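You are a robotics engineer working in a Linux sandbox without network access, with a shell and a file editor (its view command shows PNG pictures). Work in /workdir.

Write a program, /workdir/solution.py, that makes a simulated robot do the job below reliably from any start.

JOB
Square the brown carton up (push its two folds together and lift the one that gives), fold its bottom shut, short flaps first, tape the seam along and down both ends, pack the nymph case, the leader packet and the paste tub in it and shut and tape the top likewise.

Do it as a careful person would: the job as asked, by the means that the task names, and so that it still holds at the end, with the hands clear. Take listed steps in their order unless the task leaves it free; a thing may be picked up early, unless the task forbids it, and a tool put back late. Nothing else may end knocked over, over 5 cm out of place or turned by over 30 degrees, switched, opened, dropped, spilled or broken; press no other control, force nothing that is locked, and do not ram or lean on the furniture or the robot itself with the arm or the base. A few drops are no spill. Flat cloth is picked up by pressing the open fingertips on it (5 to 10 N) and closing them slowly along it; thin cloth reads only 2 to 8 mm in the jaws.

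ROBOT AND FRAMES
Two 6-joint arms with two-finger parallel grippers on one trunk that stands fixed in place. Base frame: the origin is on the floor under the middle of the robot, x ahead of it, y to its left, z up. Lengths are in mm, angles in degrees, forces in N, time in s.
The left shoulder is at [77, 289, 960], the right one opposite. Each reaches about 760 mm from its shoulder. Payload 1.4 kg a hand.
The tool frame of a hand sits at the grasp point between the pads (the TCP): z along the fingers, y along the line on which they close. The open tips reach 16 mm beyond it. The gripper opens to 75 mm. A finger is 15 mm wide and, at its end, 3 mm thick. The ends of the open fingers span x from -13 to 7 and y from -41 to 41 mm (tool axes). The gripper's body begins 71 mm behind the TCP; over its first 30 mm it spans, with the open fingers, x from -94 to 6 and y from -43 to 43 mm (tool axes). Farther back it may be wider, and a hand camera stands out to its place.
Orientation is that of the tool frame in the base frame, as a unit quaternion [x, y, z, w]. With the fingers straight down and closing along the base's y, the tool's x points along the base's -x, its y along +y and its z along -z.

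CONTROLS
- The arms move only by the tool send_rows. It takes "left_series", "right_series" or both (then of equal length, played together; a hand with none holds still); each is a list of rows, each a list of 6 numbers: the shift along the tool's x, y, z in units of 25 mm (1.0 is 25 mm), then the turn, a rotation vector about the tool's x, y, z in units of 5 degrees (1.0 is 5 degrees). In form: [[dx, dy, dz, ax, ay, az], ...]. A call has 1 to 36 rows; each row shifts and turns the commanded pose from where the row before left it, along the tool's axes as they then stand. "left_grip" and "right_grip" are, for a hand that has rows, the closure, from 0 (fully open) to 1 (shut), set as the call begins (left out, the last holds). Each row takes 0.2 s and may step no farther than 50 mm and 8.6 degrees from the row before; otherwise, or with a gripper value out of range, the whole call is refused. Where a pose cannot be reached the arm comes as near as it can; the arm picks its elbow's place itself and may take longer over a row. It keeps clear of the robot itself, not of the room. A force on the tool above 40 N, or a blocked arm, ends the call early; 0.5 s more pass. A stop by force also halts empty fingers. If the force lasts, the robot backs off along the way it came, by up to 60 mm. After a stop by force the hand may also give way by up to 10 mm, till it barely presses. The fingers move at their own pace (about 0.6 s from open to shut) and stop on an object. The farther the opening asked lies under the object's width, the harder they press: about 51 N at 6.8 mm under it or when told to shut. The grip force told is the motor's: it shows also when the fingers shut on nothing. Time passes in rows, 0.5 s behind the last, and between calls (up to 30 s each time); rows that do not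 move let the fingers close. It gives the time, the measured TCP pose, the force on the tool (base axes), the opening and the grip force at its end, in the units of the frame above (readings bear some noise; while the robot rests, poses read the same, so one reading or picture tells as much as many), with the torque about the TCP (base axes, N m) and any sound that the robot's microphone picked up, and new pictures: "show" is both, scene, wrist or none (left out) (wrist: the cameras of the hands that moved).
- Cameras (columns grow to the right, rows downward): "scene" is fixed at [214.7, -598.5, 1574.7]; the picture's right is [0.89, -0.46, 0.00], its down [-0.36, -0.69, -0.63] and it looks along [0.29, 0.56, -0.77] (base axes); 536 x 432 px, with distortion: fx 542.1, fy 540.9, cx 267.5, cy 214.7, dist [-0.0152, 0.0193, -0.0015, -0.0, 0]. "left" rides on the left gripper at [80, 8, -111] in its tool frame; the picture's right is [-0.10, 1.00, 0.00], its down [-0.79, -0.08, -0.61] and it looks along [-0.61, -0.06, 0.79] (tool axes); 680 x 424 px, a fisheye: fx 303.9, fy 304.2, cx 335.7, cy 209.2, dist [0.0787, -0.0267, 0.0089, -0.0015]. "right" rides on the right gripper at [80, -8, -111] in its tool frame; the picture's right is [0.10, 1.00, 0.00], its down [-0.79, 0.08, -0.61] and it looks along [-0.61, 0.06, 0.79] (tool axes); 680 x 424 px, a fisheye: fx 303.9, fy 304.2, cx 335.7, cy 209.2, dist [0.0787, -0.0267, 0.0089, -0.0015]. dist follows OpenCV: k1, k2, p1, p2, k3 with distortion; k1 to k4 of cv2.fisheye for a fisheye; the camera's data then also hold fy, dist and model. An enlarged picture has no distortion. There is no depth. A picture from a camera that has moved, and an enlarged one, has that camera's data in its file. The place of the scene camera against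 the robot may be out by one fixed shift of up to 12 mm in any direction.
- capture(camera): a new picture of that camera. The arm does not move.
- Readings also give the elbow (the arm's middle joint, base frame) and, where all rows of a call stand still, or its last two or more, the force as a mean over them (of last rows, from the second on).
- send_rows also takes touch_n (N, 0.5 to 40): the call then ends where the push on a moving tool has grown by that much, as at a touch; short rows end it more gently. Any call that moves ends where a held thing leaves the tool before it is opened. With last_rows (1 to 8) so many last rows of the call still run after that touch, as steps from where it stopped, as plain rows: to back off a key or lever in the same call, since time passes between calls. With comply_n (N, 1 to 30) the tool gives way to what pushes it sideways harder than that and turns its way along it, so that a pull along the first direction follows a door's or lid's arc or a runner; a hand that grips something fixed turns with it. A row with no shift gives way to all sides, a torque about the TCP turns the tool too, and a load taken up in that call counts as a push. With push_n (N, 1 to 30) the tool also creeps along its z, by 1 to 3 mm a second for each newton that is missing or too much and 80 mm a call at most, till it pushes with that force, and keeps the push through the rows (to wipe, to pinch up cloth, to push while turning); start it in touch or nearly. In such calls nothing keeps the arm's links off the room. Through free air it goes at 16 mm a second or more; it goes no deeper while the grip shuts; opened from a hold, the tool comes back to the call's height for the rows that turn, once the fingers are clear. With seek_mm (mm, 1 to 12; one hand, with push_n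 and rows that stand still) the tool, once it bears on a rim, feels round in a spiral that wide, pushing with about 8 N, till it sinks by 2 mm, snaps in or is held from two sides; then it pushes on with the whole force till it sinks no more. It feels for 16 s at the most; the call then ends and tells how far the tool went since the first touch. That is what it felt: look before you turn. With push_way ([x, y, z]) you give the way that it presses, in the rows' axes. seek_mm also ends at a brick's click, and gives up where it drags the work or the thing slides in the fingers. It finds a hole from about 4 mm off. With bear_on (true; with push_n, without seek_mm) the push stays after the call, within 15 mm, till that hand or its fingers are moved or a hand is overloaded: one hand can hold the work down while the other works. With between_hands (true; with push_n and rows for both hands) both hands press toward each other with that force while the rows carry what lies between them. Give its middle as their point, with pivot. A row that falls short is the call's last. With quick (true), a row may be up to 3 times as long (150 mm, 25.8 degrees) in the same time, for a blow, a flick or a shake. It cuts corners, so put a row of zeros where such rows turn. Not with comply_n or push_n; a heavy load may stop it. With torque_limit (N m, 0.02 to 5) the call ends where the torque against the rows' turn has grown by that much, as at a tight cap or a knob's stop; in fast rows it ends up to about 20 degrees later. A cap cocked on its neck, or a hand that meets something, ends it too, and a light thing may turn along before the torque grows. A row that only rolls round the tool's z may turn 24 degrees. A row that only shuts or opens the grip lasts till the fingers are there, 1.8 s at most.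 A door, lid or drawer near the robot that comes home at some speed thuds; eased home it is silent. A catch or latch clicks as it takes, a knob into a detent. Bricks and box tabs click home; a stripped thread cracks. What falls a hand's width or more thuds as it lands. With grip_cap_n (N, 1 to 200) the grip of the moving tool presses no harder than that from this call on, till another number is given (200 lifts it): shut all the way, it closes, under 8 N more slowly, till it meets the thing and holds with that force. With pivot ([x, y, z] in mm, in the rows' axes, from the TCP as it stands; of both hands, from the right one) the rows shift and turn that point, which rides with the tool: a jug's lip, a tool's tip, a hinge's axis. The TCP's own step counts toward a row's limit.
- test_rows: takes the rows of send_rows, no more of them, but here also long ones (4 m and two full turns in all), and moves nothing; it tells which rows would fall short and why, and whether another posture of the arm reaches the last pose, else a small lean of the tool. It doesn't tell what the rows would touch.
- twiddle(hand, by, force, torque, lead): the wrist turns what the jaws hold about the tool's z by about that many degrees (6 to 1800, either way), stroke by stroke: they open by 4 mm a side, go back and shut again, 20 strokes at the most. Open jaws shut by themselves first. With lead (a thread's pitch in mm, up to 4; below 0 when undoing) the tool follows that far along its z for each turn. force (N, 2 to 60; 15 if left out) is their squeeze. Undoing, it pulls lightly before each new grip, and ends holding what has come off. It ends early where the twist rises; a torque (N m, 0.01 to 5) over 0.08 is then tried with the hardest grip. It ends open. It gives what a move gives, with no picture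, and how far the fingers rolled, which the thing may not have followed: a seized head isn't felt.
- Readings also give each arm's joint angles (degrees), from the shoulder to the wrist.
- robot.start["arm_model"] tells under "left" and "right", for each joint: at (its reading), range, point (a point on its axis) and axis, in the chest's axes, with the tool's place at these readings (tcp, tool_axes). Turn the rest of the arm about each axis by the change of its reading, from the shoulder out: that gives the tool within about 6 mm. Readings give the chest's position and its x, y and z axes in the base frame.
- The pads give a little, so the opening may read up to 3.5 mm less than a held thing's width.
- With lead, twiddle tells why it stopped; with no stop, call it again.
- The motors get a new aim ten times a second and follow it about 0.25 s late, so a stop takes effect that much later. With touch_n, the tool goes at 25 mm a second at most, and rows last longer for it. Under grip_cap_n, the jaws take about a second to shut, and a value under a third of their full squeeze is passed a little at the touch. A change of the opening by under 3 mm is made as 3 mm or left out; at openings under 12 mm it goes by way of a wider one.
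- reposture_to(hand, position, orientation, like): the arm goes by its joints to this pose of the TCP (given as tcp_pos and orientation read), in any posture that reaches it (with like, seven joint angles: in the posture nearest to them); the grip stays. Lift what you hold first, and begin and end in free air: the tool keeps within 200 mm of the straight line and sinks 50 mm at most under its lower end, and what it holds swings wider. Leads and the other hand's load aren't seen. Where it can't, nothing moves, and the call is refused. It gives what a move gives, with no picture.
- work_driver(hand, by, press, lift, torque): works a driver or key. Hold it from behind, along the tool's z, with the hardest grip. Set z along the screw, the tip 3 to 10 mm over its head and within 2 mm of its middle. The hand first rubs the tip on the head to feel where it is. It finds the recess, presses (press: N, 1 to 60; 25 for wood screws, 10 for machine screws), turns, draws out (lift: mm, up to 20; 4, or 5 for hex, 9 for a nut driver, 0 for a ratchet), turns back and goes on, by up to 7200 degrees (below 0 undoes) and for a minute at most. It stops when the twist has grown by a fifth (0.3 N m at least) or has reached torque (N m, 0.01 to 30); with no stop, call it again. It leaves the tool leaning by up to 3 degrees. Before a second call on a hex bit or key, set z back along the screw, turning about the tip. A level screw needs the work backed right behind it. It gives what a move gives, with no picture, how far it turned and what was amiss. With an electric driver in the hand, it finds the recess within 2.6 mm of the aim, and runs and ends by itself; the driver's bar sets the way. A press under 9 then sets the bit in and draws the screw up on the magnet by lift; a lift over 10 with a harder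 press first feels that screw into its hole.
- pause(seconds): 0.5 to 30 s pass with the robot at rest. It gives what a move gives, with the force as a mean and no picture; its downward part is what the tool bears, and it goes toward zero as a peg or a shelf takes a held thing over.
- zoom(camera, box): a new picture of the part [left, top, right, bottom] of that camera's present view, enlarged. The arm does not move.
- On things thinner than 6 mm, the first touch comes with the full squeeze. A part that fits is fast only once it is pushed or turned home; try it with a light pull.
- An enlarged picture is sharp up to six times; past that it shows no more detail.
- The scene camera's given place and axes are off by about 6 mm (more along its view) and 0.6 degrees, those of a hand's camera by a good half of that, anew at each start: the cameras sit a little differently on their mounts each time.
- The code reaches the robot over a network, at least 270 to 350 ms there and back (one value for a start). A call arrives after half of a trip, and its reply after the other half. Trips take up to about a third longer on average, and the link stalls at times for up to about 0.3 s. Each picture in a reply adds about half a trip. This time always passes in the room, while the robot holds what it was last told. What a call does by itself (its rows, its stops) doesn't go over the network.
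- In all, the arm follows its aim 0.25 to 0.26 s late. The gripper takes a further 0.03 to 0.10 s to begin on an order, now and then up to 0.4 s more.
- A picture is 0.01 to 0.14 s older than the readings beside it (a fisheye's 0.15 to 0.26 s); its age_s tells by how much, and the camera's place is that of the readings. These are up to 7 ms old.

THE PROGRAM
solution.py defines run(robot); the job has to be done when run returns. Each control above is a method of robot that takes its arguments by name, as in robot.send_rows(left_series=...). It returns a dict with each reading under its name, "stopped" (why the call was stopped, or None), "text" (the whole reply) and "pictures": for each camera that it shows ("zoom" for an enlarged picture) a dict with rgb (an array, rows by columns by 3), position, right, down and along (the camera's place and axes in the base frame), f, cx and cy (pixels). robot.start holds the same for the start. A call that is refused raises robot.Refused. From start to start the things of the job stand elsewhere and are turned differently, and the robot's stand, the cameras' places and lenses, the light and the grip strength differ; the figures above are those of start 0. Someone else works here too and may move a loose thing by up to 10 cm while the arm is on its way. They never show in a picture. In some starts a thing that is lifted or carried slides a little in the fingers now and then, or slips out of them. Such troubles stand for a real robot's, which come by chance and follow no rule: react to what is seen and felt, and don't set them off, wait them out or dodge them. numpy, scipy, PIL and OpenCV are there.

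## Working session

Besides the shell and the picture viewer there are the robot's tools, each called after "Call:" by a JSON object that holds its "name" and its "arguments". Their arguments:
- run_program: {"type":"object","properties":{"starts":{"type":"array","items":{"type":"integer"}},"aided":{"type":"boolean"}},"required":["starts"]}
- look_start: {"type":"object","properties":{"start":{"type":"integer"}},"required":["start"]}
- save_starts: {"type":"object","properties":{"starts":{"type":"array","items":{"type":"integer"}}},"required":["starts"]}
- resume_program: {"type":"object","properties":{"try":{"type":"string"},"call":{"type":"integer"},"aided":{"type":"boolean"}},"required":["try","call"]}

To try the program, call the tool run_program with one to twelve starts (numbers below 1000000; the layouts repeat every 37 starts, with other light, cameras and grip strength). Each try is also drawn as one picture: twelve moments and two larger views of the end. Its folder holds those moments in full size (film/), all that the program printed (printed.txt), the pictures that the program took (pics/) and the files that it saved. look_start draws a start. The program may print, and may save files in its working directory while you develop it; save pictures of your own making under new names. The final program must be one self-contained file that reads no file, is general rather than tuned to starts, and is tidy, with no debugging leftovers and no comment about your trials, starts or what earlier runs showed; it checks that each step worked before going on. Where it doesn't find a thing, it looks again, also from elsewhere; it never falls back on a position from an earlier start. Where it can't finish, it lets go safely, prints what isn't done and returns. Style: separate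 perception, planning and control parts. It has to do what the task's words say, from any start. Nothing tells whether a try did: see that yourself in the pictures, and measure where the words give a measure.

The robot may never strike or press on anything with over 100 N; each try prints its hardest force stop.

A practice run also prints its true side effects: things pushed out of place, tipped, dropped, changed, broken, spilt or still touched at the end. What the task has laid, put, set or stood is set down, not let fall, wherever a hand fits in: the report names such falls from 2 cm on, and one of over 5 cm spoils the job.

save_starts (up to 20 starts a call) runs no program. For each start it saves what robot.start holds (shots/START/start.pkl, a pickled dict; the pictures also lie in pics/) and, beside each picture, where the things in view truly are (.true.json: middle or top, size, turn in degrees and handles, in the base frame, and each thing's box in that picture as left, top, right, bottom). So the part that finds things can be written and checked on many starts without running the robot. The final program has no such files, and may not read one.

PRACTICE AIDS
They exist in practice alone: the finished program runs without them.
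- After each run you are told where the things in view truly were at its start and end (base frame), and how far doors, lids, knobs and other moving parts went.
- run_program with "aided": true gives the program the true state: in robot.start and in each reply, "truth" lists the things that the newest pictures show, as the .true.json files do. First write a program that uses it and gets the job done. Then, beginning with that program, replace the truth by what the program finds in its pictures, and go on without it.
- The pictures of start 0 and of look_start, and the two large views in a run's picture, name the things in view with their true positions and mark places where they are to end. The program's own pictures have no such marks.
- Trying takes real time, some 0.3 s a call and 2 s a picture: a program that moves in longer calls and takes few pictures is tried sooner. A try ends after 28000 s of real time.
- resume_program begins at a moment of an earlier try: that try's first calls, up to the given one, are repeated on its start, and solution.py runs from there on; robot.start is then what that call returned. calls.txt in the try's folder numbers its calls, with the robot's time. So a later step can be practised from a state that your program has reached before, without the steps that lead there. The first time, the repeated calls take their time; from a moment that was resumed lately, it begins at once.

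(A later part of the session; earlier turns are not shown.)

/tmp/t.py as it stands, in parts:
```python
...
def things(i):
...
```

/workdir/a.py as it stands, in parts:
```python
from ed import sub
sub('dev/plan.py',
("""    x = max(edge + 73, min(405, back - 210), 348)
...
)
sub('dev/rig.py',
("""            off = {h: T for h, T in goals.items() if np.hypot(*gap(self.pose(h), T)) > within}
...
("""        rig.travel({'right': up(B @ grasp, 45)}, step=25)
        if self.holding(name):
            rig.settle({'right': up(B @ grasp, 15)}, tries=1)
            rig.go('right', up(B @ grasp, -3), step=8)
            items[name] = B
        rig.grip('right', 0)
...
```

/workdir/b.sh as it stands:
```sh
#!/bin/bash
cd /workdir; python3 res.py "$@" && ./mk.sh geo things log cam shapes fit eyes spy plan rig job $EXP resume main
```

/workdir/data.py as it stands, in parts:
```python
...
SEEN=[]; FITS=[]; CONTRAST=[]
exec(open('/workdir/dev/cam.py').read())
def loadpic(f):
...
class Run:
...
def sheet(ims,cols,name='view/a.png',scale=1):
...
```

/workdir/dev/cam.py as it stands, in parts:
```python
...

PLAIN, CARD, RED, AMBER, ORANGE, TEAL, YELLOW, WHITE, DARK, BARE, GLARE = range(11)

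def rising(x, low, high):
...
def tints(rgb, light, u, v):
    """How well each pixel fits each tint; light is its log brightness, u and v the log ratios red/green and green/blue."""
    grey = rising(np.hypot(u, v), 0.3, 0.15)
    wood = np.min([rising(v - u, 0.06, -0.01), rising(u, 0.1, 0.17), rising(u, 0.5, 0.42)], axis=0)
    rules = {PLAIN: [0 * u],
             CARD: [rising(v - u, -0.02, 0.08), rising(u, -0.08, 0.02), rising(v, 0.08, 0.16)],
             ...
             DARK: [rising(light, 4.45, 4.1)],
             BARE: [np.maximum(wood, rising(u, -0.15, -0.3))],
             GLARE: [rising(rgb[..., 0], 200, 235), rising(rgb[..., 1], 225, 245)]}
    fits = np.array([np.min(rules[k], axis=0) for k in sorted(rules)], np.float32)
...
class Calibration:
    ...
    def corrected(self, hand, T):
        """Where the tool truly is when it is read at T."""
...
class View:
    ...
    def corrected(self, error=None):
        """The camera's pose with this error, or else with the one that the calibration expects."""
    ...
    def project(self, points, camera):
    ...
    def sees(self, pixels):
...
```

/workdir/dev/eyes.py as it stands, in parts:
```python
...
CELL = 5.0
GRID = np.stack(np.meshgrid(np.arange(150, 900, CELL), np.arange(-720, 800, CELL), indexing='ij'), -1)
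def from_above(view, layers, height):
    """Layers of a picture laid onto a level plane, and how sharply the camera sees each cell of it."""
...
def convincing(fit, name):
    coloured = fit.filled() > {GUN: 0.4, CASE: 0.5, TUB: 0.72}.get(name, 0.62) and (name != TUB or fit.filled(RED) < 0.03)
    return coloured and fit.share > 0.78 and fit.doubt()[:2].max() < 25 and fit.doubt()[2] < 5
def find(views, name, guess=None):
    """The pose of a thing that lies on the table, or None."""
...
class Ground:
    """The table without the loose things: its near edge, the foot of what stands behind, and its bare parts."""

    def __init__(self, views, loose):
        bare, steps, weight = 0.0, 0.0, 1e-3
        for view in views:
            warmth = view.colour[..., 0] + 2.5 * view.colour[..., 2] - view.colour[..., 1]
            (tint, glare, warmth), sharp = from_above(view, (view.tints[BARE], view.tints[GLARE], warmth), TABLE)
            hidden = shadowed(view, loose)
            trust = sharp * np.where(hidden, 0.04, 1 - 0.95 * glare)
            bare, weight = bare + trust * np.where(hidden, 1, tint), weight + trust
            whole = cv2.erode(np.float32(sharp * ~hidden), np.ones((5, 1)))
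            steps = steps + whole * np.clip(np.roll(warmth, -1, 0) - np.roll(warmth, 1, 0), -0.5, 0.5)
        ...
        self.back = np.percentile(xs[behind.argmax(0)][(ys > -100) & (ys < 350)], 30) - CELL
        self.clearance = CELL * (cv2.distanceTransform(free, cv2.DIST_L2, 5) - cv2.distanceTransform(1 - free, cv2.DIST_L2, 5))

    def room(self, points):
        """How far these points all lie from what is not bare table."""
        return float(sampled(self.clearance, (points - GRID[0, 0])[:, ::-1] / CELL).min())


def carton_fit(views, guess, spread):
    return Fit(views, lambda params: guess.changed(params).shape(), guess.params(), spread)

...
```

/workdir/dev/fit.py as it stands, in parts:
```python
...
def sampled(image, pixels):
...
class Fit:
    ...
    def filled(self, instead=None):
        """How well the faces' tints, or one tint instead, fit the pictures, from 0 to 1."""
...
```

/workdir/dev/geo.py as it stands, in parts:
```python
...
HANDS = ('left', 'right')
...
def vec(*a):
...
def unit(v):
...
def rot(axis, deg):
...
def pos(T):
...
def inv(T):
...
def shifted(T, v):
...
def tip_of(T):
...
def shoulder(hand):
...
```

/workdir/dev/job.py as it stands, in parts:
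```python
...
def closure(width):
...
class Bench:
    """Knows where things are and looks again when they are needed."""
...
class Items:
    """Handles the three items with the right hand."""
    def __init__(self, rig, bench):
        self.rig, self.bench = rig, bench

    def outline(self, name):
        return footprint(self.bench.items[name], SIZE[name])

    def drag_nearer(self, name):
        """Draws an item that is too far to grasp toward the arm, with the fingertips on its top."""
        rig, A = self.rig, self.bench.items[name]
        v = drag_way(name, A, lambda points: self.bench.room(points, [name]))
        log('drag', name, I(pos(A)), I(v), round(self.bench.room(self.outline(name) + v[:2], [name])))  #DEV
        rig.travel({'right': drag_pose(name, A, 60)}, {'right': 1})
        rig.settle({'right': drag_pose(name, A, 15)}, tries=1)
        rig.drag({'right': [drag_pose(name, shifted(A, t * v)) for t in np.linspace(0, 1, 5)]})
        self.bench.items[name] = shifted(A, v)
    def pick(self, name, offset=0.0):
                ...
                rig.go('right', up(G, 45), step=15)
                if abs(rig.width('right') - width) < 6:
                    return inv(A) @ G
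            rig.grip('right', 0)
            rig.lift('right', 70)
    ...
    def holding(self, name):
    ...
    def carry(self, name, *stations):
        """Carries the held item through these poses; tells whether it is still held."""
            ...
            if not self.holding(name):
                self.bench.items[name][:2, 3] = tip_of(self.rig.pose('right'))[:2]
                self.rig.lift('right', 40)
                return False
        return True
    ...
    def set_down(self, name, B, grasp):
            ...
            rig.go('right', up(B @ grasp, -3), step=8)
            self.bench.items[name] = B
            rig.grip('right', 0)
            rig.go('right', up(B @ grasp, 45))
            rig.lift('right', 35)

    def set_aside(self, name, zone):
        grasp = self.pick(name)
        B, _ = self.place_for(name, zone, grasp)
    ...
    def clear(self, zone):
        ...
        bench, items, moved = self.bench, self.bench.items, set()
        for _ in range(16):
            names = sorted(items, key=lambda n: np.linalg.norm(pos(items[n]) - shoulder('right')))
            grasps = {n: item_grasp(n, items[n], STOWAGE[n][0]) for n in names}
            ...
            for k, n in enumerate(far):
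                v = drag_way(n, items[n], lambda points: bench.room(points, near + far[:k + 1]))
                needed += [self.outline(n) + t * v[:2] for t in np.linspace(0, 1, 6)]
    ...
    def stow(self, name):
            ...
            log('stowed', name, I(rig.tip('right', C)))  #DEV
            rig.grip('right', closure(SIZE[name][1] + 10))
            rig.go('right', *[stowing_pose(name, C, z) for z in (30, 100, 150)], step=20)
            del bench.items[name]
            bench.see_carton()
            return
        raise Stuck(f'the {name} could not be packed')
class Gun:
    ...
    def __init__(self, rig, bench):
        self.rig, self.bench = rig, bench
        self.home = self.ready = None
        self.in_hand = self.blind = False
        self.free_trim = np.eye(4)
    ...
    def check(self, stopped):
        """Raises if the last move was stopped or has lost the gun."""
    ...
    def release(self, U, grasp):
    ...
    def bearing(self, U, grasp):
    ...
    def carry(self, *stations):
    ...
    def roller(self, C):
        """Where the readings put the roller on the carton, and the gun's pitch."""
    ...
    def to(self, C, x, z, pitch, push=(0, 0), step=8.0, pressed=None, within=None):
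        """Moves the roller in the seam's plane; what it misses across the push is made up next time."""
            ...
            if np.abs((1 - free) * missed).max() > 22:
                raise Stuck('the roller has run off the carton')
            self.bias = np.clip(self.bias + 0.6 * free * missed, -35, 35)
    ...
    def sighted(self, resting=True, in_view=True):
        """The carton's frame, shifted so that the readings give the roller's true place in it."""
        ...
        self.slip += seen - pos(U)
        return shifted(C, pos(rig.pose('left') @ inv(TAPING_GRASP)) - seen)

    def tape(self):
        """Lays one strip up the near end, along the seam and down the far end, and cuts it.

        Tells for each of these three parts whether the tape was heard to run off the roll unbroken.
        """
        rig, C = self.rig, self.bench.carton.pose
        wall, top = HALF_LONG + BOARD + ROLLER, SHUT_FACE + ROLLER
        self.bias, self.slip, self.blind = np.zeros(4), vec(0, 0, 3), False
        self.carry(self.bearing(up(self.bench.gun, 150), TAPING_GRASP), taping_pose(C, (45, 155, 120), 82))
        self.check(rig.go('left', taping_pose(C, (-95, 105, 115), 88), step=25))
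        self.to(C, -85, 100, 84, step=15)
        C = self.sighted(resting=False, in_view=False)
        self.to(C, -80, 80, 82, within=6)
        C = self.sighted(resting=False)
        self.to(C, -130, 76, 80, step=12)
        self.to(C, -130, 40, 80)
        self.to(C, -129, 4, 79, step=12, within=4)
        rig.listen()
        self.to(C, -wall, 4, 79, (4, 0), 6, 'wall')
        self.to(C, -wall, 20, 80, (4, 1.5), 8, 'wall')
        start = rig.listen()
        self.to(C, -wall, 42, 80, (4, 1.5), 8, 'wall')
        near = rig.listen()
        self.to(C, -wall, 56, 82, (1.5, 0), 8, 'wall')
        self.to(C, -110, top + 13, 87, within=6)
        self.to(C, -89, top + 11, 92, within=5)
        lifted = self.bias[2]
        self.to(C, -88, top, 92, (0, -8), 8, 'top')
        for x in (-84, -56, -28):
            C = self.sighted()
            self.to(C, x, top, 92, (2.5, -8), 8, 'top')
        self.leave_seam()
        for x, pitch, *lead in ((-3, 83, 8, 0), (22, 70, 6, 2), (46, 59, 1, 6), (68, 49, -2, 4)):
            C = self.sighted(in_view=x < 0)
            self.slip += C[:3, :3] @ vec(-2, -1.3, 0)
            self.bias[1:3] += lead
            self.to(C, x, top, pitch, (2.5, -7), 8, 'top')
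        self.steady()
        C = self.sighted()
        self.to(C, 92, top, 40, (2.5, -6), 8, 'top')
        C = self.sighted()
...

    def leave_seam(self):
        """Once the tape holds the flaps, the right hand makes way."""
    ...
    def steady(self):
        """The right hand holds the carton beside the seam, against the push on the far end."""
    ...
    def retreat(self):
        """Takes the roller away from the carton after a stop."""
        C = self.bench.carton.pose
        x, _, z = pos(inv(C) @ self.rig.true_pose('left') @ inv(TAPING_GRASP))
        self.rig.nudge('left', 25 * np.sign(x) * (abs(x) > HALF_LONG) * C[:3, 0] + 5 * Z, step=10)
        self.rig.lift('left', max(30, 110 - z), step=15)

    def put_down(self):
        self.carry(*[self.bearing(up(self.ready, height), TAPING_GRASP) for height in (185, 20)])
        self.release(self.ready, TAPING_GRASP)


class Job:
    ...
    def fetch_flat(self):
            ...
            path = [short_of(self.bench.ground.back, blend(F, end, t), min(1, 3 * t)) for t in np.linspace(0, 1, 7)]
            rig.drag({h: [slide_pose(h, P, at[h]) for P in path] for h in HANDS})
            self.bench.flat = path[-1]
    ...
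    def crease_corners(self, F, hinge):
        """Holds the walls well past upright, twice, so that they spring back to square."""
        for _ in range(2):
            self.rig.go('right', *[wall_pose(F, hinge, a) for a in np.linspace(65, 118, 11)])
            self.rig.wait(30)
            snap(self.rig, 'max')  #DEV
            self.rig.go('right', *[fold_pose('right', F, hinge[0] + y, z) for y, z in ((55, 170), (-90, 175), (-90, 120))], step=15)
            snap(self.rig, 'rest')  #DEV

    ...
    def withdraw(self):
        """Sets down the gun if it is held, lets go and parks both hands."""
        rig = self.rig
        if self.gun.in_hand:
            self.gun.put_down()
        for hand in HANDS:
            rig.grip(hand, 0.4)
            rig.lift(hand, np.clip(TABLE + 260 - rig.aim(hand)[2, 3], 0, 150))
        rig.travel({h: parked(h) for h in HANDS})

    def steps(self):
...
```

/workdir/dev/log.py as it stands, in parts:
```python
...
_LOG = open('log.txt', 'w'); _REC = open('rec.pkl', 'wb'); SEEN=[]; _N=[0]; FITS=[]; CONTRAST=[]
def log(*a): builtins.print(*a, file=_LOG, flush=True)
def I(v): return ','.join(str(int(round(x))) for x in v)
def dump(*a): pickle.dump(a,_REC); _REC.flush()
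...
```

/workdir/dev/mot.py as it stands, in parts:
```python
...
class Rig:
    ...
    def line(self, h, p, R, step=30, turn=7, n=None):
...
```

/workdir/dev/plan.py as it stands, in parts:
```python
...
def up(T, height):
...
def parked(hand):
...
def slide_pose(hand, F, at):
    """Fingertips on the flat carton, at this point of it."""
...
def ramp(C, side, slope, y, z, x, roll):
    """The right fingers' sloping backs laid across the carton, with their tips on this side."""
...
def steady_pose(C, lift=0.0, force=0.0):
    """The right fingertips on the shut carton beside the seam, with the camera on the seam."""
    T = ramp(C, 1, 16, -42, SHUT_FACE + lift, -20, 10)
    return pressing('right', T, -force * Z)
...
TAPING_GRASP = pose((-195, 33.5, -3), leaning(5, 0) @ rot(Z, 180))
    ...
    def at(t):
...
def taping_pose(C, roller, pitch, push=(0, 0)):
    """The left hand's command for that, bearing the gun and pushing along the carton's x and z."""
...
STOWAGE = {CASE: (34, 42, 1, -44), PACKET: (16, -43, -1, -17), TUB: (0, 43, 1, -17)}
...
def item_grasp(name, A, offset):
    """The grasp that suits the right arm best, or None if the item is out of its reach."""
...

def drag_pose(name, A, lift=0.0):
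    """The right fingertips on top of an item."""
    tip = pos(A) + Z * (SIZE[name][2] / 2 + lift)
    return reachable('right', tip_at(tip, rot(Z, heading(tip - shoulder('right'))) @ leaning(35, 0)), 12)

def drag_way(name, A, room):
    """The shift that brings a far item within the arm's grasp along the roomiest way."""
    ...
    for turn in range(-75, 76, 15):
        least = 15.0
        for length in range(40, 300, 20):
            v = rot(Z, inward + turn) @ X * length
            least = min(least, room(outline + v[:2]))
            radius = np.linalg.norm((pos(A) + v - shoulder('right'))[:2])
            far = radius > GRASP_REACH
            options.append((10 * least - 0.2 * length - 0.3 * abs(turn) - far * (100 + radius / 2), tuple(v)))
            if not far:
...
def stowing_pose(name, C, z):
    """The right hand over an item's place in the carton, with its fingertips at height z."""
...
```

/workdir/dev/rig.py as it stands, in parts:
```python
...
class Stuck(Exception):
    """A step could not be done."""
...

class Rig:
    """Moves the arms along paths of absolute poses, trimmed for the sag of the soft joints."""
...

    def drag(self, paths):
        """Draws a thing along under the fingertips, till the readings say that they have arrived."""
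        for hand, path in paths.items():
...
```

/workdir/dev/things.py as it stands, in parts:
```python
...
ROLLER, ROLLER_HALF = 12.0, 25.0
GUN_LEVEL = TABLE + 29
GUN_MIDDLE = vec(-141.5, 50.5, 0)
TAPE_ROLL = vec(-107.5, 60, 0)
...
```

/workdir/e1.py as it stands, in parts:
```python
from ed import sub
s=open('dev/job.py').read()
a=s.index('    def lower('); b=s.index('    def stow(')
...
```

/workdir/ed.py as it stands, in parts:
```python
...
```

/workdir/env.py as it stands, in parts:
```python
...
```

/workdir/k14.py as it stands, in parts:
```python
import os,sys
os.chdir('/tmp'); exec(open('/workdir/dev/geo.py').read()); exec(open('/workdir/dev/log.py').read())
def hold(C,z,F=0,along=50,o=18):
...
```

```bash
cd /workdir; python3 - <<'E'
from ed import sub
sub('dev/cam.py',
("PLAIN, CARD, RED, AMBER, ORANGE, TEAL, YELLOW, WHITE, DARK, BARE, GLARE = range(11)","PLAIN, CARD, RED, AMBER, ORANGE, TEAL, YELLOW, WHITE, DARK, WOOD, GREEN, GLARE = range(12)"),
("    wood = np.min([rising(v - u, 0.06, -0.01), rising(u, 0.1, 0.17), rising(u, 0.5, 0.42)], axis=0)\n",""),
("             BARE: [np.maximum(wood, rising(u, -0.15, -0.3))],\n","             WOOD: [rising(v - u, 0.06, -0.01), rising(u, 0.1, 0.17), rising(u, 0.5, 0.42)],\n             GREEN: [rising(u, -0.15, -0.3)],\n"))
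sub('dev/eyes.py',
("fit.filled(RED) < 0.03","fit.filled(RED) < 0.015"),
('''    """The table without the loose things: its near edge, the foot of what stands behind, and its bare parts."""
''','''    """The table without the loose things: its near edge, the foot of what stands behind, its bare parts and its mat."""
'''),
("        bare, steps, weight = 0.0, 0.0, 1e-3\n","        bare, mat, steps, weight = 0.0, 0.0, 0.0, 1e-3\n"),
("(tint, glare, warmth), sharp = from_above(view, (view.tints[BARE], view.tints[GLARE], warmth), TABLE)","(wood, green, glare, warmth), sharp = from_above(view, (*view.tints[[WOOD, GREEN, GLARE]], warmth), TABLE)"),
("            bare, weight = bare + trust * np.where(hidden, 1, tint), weight + trust\n","            bare, weight = bare + trust * np.where(hidden, 1, np.maximum(wood, green)), weight + trust\n            mat = mat + trust * ~hidden * green\n"),
("""        self.clearance = CELL * (cv2.distanceTransform(free, cv2.DIST_L2, 5) - cv2.distanceTransform(1 - free, cv2.DIST_L2, 5))
""","""        _, parts, sizes, _ = cv2.connectedComponentsWithStats(1 - free)
        free[sizes[parts, cv2.CC_STAT_AREA] < 12] = 1
        self.clearance = CELL * (cv2.distanceTransform(free, cv2.DIST_L2, 5) - cv2.distanceTransform(1 - free, cv2.DIST_L2, 5))
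        self.mat = np.float32(cv2.medianBlur(np.uint8(mat / weight > 0.5), 7))
"""),
("""        return float(sampled(self.clearance, (points - GRID[0, 0])[:, ::-1] / CELL).min())
""","""        return float(sampled(self.clearance, (points - GRID[0, 0])[:, ::-1] / CELL).min())

    def on_mat(self, points):
        return sampled(self.mat, (points - GRID[0, 0])[:, ::-1] / CELL).max() > 0.3
"""))
sub('dev/plan.py',
('''def drag_pose(name, A, lift=0.0):
    """The right fingertips on top of an item."""
    tip = pos(A) + Z * (SIZE[name][2] / 2 + lift)
''','''def drag_pose(name, A, way, lift=0.0):
    """The right fingertips on top of an item, behind its middle so that it does not tip as it is drawn this way."""
    tip = pos(A) - 0.2 * SIZE[name][1] * unit(way) + Z * (SIZE[name][2] / 2 + lift)
'''),
('''        least = 15.0
        for length in range(40, 300, 20):
            v = rot(Z, inward + turn) @ X * length
            least = min(least, room(outline + v[:2]))
''','''        crowding = 0.0
        for length in range(40, 300, 20):
            v = rot(Z, inward + turn) @ X * length
            crowding += 0.2 * max(0.0, 15 - room(outline + v[:2])) ** 2
'''),
("options.append((10 * least - 0.2 * length","options.append((-crowding - 0.2 * length"),
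("    T = ramp(C, 1, 16, -42, SHUT_FACE + lift, -20, 10)","    T = ramp(C, 1, 16, -16, SHUT_FACE + lift, -20, 10)"),
('''"""The right fingertips on the shut carton beside the seam, with the camera on the seam."""''','''"""The right fingertips on the taped seam, so near its middle that a push on the far end does not turn the carton."""'''))
sub('dev/rig.py',
('''        for _ in range(2):
            short = {h: (tip_of(path[-1]) - tip_of(self.pose(h))) * (1, 1, 0) for h, path in paths.items()}
            if max(map(np.linalg.norm, short.values())) > 6:
                self.move({h: shifted(self.aim(h), short[h]) for h in paths}, step=8)
        self.follow({h: [up(path[-1], 8), up(path[-1], 90)] for h, path in paths.items()}, step=20)
''','''        for _ in range(corrections):
            short = {h: (tip_of(path[-1]) - tip_of(self.pose(h))) * (1, 1, 0) for h, path in paths.items()}
            if max(map(np.linalg.norm, short.values())) > 6:
                self.move({h: shifted(self.aim(h), short[h]) for h in paths}, step=8)
        ends = {h: path[-1] if corrections else shifted(path[-1], (pos(self.pose(h)) - pos(path[-1])) * (1, 1, 0)) for h, path in paths.items()}
        self.follow({h: [up(T, 8), up(T, 90)] for h, T in ends.items()}, step=20)
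'''),
('''    def drag(self, paths):
        """Draws a thing along under the fingertips, till the readings say that they have arrived."""''','''    def drag(self, paths, corrections=0):
        """Draws a thing along under the fingertips; each correction makes up what the readings fall short."""'''))
sub('dev/job.py',
('''        rig, A = self.rig, self.bench.items[name]
        v = drag_way(name, A, lambda points: self.bench.room(points, [name]))
''','''        rig, A = self.rig, self.bench.items[name]
        v = self.way_in(name, [name])
        v /= math.ceil(np.linalg.norm(v) / 150)
'''),
('''    def drag_nearer(self, name):
''','''    def way_in(self, name, beside):
        """The way for dragging an item, which keeps off the mat's edge if it can."""
        def room(points):
            return min(self.bench.room(points, beside), 8 if self.bench.ground.on_mat(points) else 99)

        return drag_way(name, self.bench.items[name], room)

    def drag_nearer(self, name):
'''),
("drag_pose(name, A, 60)","drag_pose(name, A, v, 60)"),("drag_pose(name, A, 15)","drag_pose(name, A, v, 15)"),
("drag_pose(name, shifted(A, t * v))","drag_pose(name, shifted(A, t * v), v)"),
("v = drag_way(n, items[n], lambda points: bench.room(points, near + far[:k + 1]))","v = self.way_in(n, near + far[:k + 1])"),
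("        for _ in range(16):\n            names","        for _ in range(22):\n            names"),
("rig.drag({h: [slide_pose(h, P, at[h]) for P in path] for h in HANDS})","rig.drag({h: [slide_pose(h, P, at[h]) for P in path] for h in HANDS}, 2)"),
)
E
grep -n "BARE" dev/*.py; cat > t15.py <<'E'
# ground maps and drag plans of recorded surveys
from data import *
import multiprocessing as mp
exec(open('dev/rig.py').read()); exec(open('dev/job.py').read())
def work(n):
    R=Run(n)
    c=[c for c in R.calls if c[0]=='Ground'][0]
    vs=[R.view(i) for i in c[1]]
    loose={name:find(vs,name) for name in (FLAT,GUN,CASE,PACKET,TUB)}
    loose={k:v for k,v in loose.items() if v is not None}
    G=Ground(vs,loose); acc=0; W=0
    for v in vs:
        maps,sharp=from_above(v,[v.rgb[...,k].astype(np.float32) for k in range(3)],TABLE)
        acc=acc+np.dstack(maps)*sharp[...,None]**2; W=W+sharp**2
    m=acc/(W[...,None]+1e-9); m[G.clearance<0]*=(0.5,0.5,1.0); m[G.clearance<0]+=(0,0,60); m[(G.mat>0)&(G.clearance>0)]+=(0,60,0)
    a=cv2.resize(m[::-1,::-1,2::-1].clip(0,255).astype(np.uint8),None,fx=2,fy=2)
    b=Bench(None); b.ground=G; b.flat=loose.pop(FLAT); b.gun=loose.pop(GUN); b.items=loose; it=Items(None,b); s=''
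    px=lambda p:(int((795-p[1])/2.5),int((895-p[0])/2.5))
    names=sorted(loose,key=lambda n: np.linalg.norm(pos(loose[n])-shoulder('right')))
    for k,name in enumerate(names):
        if item_grasp(name,loose[name],STOWAGE[name][0]) is None:
            v=it.way_in(name,names[:k+1]); s+=f' {name[:6]} {I(pos(loose[name])[:2])} {I(v[:2])}'
            cv2.line(a,px(pos(loose[name])),px(pos(loose[name])+v),(255,255,255),1)
            for p in it.outline(name)+v[:2]: cv2.circle(a,px(p),1,(0,255,255),-1)
    return a[20:250,200:],f"{n} {G.edge} {G.back}"+s
if __name__=='__main__':
    with mp.Pool(2) as p: r=p.map(work,sys.argv[1:],1)
    print('\n'.join(x[1] for x in r)); sheet([x[0] for x in r],3)
E
export OMP_NUM_THREADS=1; python3 t15.py 086_start37 086_start40 086_start54 086_start55 086_start59 086_start71
```

```text
086_start37 345.0 690.0 nymph  619,-327 -36,-18
086_start40 200.0 535.0 nymph  582,-90 -93,-37
086_start54 245.0 565.0
086_start55 245.0 595.0
086_start59 295.0 620.0 leader 543,-85 -55,-24 nymph  707,-118 -220,-3
086_start71 345.0 680.0 leader 545,-90 -55,-24 nymph  727,-160 -266,87
```

View /workdir/view/a.png

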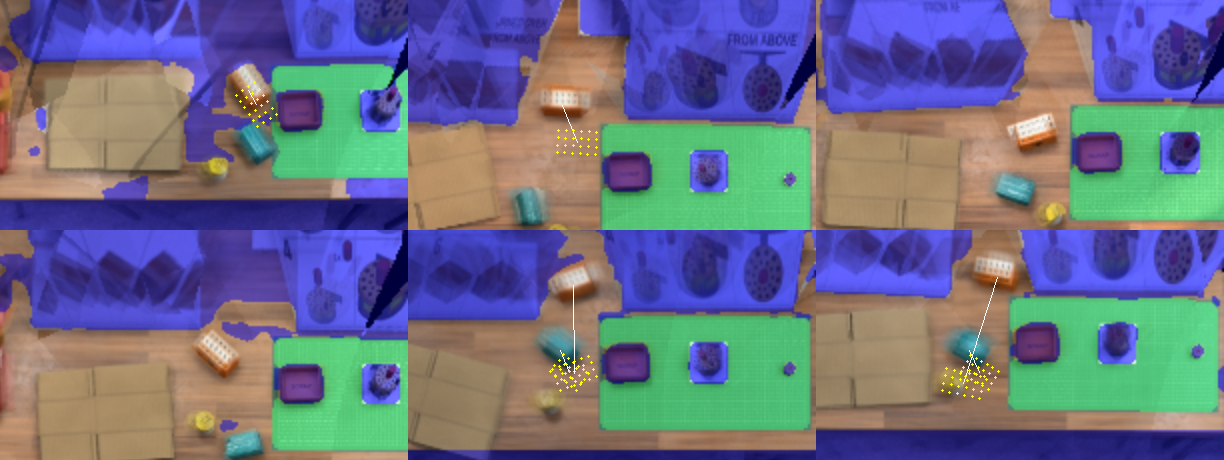

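```bash
cd /workdir; cat > t16.py <<'E'
from data import *
for n,pts in (('086_start37',[(520,-220),(600,-210),(680,-240),(380,-20),(360,-550),(420,-120)]),('086_start55',[(620,-220),(535,-280),(400,-100)])):
    R=Run(n); c=[c for c in R.calls if c[0]=='Ground'][0]
    for i in c[1]:
        v=R.view(i); s=f'{n[-2:]} {i} {v.hand[0]}'
        for p in pts:
            P=vec(*p,TABLE); px=v.project(P,v.corrected()); steep=(v.corrected()[2,3]-TABLE)/np.linalg.norm(P-pos(v.corrected()))
            if not v.sees(px) or steep<0.33: s+=' |                 '; continue
            l,a,b=v.colour[int(px[1])-2:int(px[1])+3,int(px[0])-2:int(px[0])+3].mean((0,1)); d=a/2.5; u=(b-d)/2
            s+=f' |{steep:.1f} l{l:.1f} u{u:.2f} d{d:+.2f}'
        print(s)
E
python3 t16.py
```

```text
37 0 l |0.4 l5.3 u0.14 d-0.05 |0.4 l5.4 u0.12 d-0.04 |0.4 l4.0 u0.03 d+0.03 |0.6 l5.0 u0.11 d-0.03 |                  |0.5 l5.3 u0.07 d-0.07
37 1 r |0.7 l4.6 u0.29 d+0.05 |0.6 l4.6 u0.28 d+0.03 |                  |0.6 l4.7 u0.27 d+0.02 |                  |0.6 l4.7 u0.13 d+0.10
37 2 l |0.5 l5.5 u0.06 d-0.04 |0.4 l5.5 u0.07 d-0.02 |0.4 l5.4 u0.08 d-0.02 |0.6 l5.2 u0.14 d-0.04 |                  |0.5 l5.4 u0.07 d-0.05
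37 3 r |                  |                  |                  |0.6 l4.8 u0.28 d+0.03 |0.9 l4.2 u0.26 d-0.02 |0.7 l4.7 u0.14 d+0.10
37 4 l |                  |                  |0.5 l5.1 u0.13 d-0.04 |0.8 l5.3 u0.14 d-0.04 |0.4 l4.7 u0.01 d+0.02 |                 
37 5 r |0.8 l4.9 u0.25 d+0.05 |0.7 l4.8 u0.25 d+0.03 |0.6 l4.8 u0.25 d+0.03 |0.8 l4.7 u0.28 d+0.04 |                  |0.8 l4.5 u0.28 d-0.02
55 0 l |0.4 l4.8 u0.47 d-0.06 |0.4 l5.0 u0.35 d-0.06 |0.5 l5.1 u0.16 d+0.11
55 1 r |                  |0.7 l4.9 u0.29 d+0.01 |0.6 l5.0 u0.16 d+0.15
55 2 l |0.4 l5.5 u0.06 d-0.02 |0.4 l5.2 u0.17 d-0.08 |0.6 l5.1 u0.16 d+0.10
55 3 r |                  |                  |0.7 l4.9 u0.17 d+0.14
55 4 l |                  |                  |0.7 l5.1 u0.17 d+0.12
55 5 r |0.7 l5.1 u0.04 d+0.02 |0.8 l5.4 u0.03 d+0.03 |0.9 l4.9 u0.17 d+0.15
```

```bash
cd /workdir; python3 - <<'E'
from ed import sub
sub('dev/cam.py',("WOOD: [rising(v - u, 0.06, -0.01),","WOOD: [rising(v - 1.3 * u, 0.04, -0.02),"))
E
export OMP_NUM_THREADS=1; python3 t15.py 086_start37 086_start40 086_start54 086_start55 086_start59 086_start71; grep -h "tape ground" runs/086*/log.txt | cut -c1-26
```

```text
086_start37 345.0 690.0 nymph  619,-327 -98,-21
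086_start40 200.0 535.0 nymph  582,-90 -93,-37
086_start54 245.0 565.0
086_start55 245.0 595.0
086_start59 295.0 620.0 leader 543,-85 -55,-24 nymph  707,-118 -220,-3
086_start71 345.0 680.0 leader 545,-90 -55,-24 nymph  727,-160 -266,87
tape ground 345.0 690.0 0,
tape ground 200.0 535.0 0,
tape ground 245.0 565.0 0,
tape ground 245.0 595.0 0,
tape ground 295.0 620.0 1,
tape ground 345.0 680.0 0,
```

View /workdir/view/a.png

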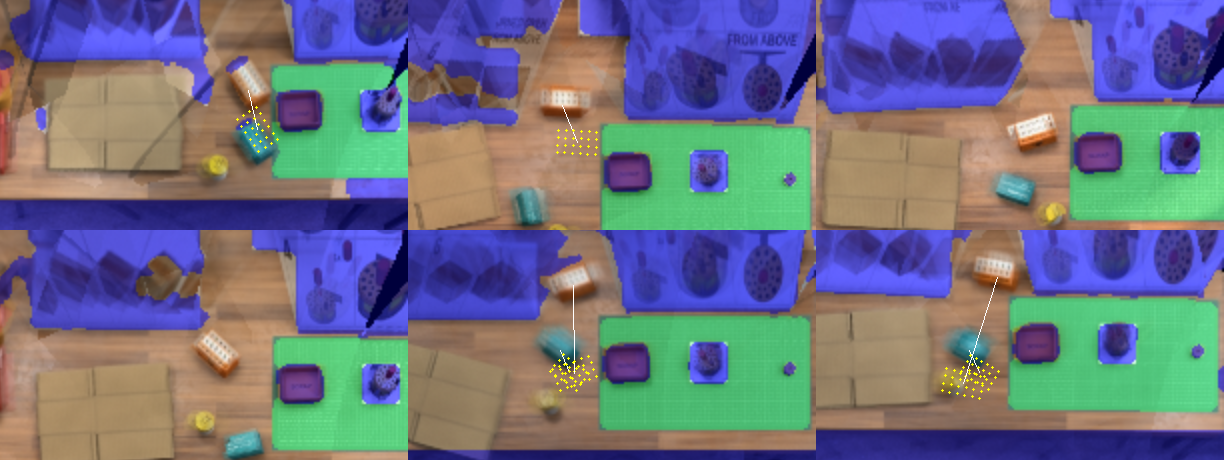

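```bash
cd /workdir; python3 - <<'E'
s=open('dev/job.py').read()
a=s.index('    def tape(self):'); b=s.index('    def leave_seam(self):')
new='''    def tape(self):
        """Lays one strip up the near end, along the seam and down the far end, and cuts it.

        Tells for each of these three parts whether the tape was heard to run off the roll.
        """
        self.bias, self.slip, self.blind = np.zeros(4), vec(0, 0, 3), False
        heard = self.up_near_end(), self.along_seam(), self.down_far_end()
        log('tape', *heard, sep=' | ')  #DEV
        return np.array(['rip' in sounds for sounds in heard])

    def up_near_end(self):
        rig, C = self.rig, self.bench.carton.pose
        self.carry(self.bearing(up(self.bench.gun, 150), TAPING_GRASP), taping_pose(C, (45, 155, 120), 82))
        self.check(rig.go('left', taping_pose(C, (-95, 105, 115), 88), step=25))
        self.to(C, -85, 100, 84, step=15)
        C = self.sighted(resting=False, in_view=False)
        self.to(C, -80, 80, 82, within=6)
        C = self.sighted(resting=False)
        self.to(C, -130, 76, 80, step=12)
        self.to(C, -130, 40, 80)
        self.to(C, -129, 4, 79, step=12, within=4)
        rig.listen()
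        self.to(C, -ON_WALL, 4, 79, (4, 0), 6, 'wall')
        for z in (20, 42):
            self.to(C, -ON_WALL, z, 80, (4, 1.5), 8, 'wall')
        self.to(C, -ON_WALL, 56, 82, (1.5, 0), 8, 'wall')
        self.to(C, -110, ON_TOP + 13, 87, within=6)
        self.to(C, -89, ON_TOP + 11, 92, within=6)
        return rig.listen()

    def along_seam(self):
        C = self.sighted(resting=False)
        for _ in range(3):
            self.to(C, -89, ON_TOP + 11, 92, within=4)
            lifted = self.bias[2]
            self.to(C, -88, ON_TOP, 92, (0, -8), 8, 'top')
            C = self.sighted()
            if abs(self.roller(C)[1]) < 9:
                break
            self.bias[2] = lifted
        for x in (-84, -56, -28):
            self.to(C if x < -80 else self.sighted(), x, ON_TOP, 92, (2.5, -8), 8, 'top')
        self.leave_seam()
        for x, pitch, *lead in ((-3, 83, 8, 0), (22, 70, 6, 2), (46, 59, 1, 6), (68, 49, -2, 4)):
            C = self.sighted(in_view=x < 0)
            self.slip += C[:3, :3] @ vec(-2, -1.3, 0)
            self.bias[1:3] += lead
            self.to(C, x, ON_TOP, pitch, (2.5, -7), 8, 'top')
        self.steady()
        with contextlib.suppress(RanOff):
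            self.to(self.sighted(), 92, ON_TOP, 40, (2.5, -6), 8, 'top')
            self.to(self.sighted(), 100, ON_TOP, 38, (2.5, -6), 8, 'top', within=9)
        self.bias[2] = lifted
        return self.rig.listen()

    def down_far_end(self):
        rig, C = self.rig, self.frame
        self.to(C, ON_WALL + 10, ON_TOP + 4, 38, within=7)
        for _ in range(3):
            self.to(C, ON_WALL + 13, 36, 38, within=6)
            rig.listen()
            self.to(C, ON_WALL, 36, 38, (-4, 0), 8, 'wall')
            self.to(C, ON_WALL, 20, 38, (-4, -1), 8, 'wall')
            if 'rip' in rig.heard:
                break
            C = self.sighted(resting=False, in_view=False)
        else:
            self.to(C, ON_WALL, 20, 38, (-4, -1), 8, 'wall')
        self.to(C, ON_WALL, 6, 38, (-4, -1), 8, 'wall')
        heard = rig.listen()
        for pitch in (45, 55, 63):
            self.to(C, ON_WALL, 6, pitch, (-4, 0), 8, 'wall')
            if rig.heard.endswith('snap'):
                break
        self.to(C, ON_WALL + 22, 12, pitch)
        self.to(C, ON_WALL + 18, 100, 72, step=20)
        rig.lift('right', 90, step=20)
        return heard

'''
s=s[:a]+new+s[b:]
open('dev/job.py','w').write(s)
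from ed import sub
sub('dev/job.py',
("        else:\n            self.to(C, ON_WALL, 20, 38, (-4, -1), 8, 'wall')\n",""),
("                raise Stuck('the roller has run off the carton')","                raise RanOff('the roller has run off the carton')"),
("        return shifted(C, pos(rig.pose('left') @ inv(TAPING_GRASP)) - seen)\n","        self.frame = shifted(C, pos(rig.pose('left') @ inv(TAPING_GRASP)) - seen)\n        return self.frame\n"),
("        self.home = self.ready = None\n","        self.home = self.ready = self.frame = None\n"),
('''        """Takes the roller away from the carton after a stop."""
        C = self.bench.carton.pose
        x, _, z = pos(inv(C) @ self.rig.true_pose('left') @ inv(TAPING_GRASP))
        self.rig.nudge('left', 25 * np.sign(x) * (abs(x) > HALF_LONG) * C[:3, 0] + 5 * Z, step=10)
        self.rig.lift('left', max(30, 110 - z), step=15)
''','''        """Takes the right hand and then the roller away from the carton after a stop."""
        rig, C = self.rig, self.bench.carton.pose
        rig.go('right', up(rig.aim('right'), 25), up(shifted(rig.aim('right'), -110 * C[:3, 1]), 40), step=15)
        x, y, z, pitch = self.roller(C)
        if abs(x) < 170 and abs(y) < 90 and z < 110:
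            x = np.sign(x) * (ON_WALL + 20) if abs(x) > HALF_LONG else x
            rig.go('left', taping_pose(C, (x, y, z + 12), pitch), taping_pose(C, (x, y, 110), max(pitch, 72)), step=12)
        else:
            rig.lift('left', 30)
'''),
('''        if self.gun.in_hand:
            self.gun.put_down()
        for hand in HANDS:
            rig.grip(hand, 0.4)
            rig.lift(hand, np.clip(TABLE + 260 - rig.aim(hand)[2, 3], 0, 150))
        rig.travel({h: parked(h) for h in HANDS})
''','''        for hand, put_down in (('right', self.items.put_down), ('left', self.gun.put_down)):
            with contextlib.suppress(Stuck):
                put_down()
            rig.grip(hand, 0.1)
            rig.lift(hand, np.clip(TABLE + 260 - rig.aim(hand)[2, 3], 0, 150))
            with contextlib.suppress(Stuck):
                rig.travel({hand: parked(hand)})
'''),
('"""Sets down the gun if it is held, lets go and parks both hands."""','"""Sets down what is held, lets go and parks both hands."""'),
('''    def put_down(self):
        self.carry(*[self.bearing(up(self.ready, height), TAPING_GRASP) for height in (185, 20)])
        self.release(self.ready, TAPING_GRASP)
''','''    def put_down(self):
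        if self.in_hand:
            self.carry(*[self.bearing(up(self.ready, height), TAPING_GRASP) for height in (185, 20)])
            self.release(self.ready, TAPING_GRASP)
'''),
)
sub('dev/rig.py',('''class Rig:''','''class RanOff(Stuck):
    """A tool has left the face that it pressed on."""


class Rig:'''))
sub('dev/things.py',("GUN_LEVEL = TABLE + 29\n","ON_WALL, ON_TOP = HALF_LONG + BOARD + ROLLER, SHUT_FACE + ROLLER\nGUN_LEVEL = TABLE + 29\n"))
sub('dev/log.py',("def log(*a): builtins.print(*a, file=_LOG, flush=True)","def log(*a,**k): builtins.print(*a, file=_LOG, flush=True,**k)"))
E
cat res.py
```

```text
"""res.py RUN STEP[@CLOCK] [LAST] -> dev/resume.py ; res.py - 0 LAST for a fresh run"""
import sys,glob,pickle,zlib
def recs(d):
    f=open(d+'/rec.pkl','rb')
    while True:
        try: yield pickle.load(f)
        except EOFError: return
if __name__=='__main__':
    last=int(sys.argv[3]) if len(sys.argv)>3 else 99; st=''
    if sys.argv[1]!='-':
        d=sorted(glob.glob(f'/workdir/runs/{sys.argv[1]}*'))[0]; k,_,t=sys.argv[2].partition('@')
        if t:
            S=dict(bench={})
            for r in recs(d):
                if r[0]=='state':
                    if r[1]['clock']>float(t)+.3: break
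                    S=r[1]
                if r[0]=='move':
                    if r[2]['clock']>float(t)+.3: break
                    S['sent']=r[1]
                    if len(r)>5: S['trim']=r[5]
                if r[0]=='call' and r[4] is not None:
                    if r[1] in('fit_carton','follow'): S['bench'].update(carton=r[4],flat=None)
                    if r[1]=="find" and r[3][0]=="tape gun": S['bench']['gun']=r[4]
            S['k']=int(k); S['clock']=float(t)
        else: S=[r[1] for r in recs(d) if r[0]=='state' and r[1]['k']==int(k)][0]
        st=zlib.compress(pickle.dumps(S)).hex()
        L=[l.split() for l in open(d+'/calls.txt') if l.split() and l.split()[0].isdigit()]
        print(d.split('/')[-1],min(L,key=lambda l:abs(float(l[1])-S['clock'])))
    open('/workdir/dev/resume.py','w').write(f'STATE={st!r}\nLAST={last}\n')
```

```bash
cd /workdir; python3 - <<'E'
from ed import sub
sub('dev/job.py',
('''        self.rig, self.bench = rig, bench

    def outline(self, name):''','''        self.rig, self.bench = rig, bench
        self.held = None

    def outline(self, name):'''),
('''                if abs(rig.width('right') - width) < 6:
                    return inv(A) @ G
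''','''                if self.holding(name):
                    self.held = name, A, inv(A) @ G
                    return inv(A) @ G
'''),
('''                self.bench.items[name][:2, 3] = tip_of(self.rig.pose('right'))[:2]
''','''                self.bench.items[name][:2, 3] = tip_of(self.rig.pose('right'))[:2]
                self.held = None
'''),
('''            self.bench.items[name] = B
            rig.grip('right', 0)
''','''            self.bench.items[name], self.held = B, None
            rig.grip('right', 0)
'''),
('''    def set_aside(self, name, zone):
''','''    def put_down(self):
        if self.held:
            self.set_down(*self.held)

    def set_aside(self, name, zone):
'''),
('''            rig.grip('right', closure(SIZE[name][1] + 10))
            rig.go('right', *[stowing_pose(name, C, z) for z in (30, 100, 150)], step=20)
''','''            rig.grip('right', closure(SIZE[name][1] + 10))
            self.held = None
            rig.go('right', *[stowing_pose(name, C, z) for z in (30, 100, 150)], step=20)
            _v = rig.view('right'); dump('call', 'inside', [_v.id], (name, tuple(bench.carton)), None)  #DEV
'''),
)
E
./b.sh - 0 9
```

```text
(no output)
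```

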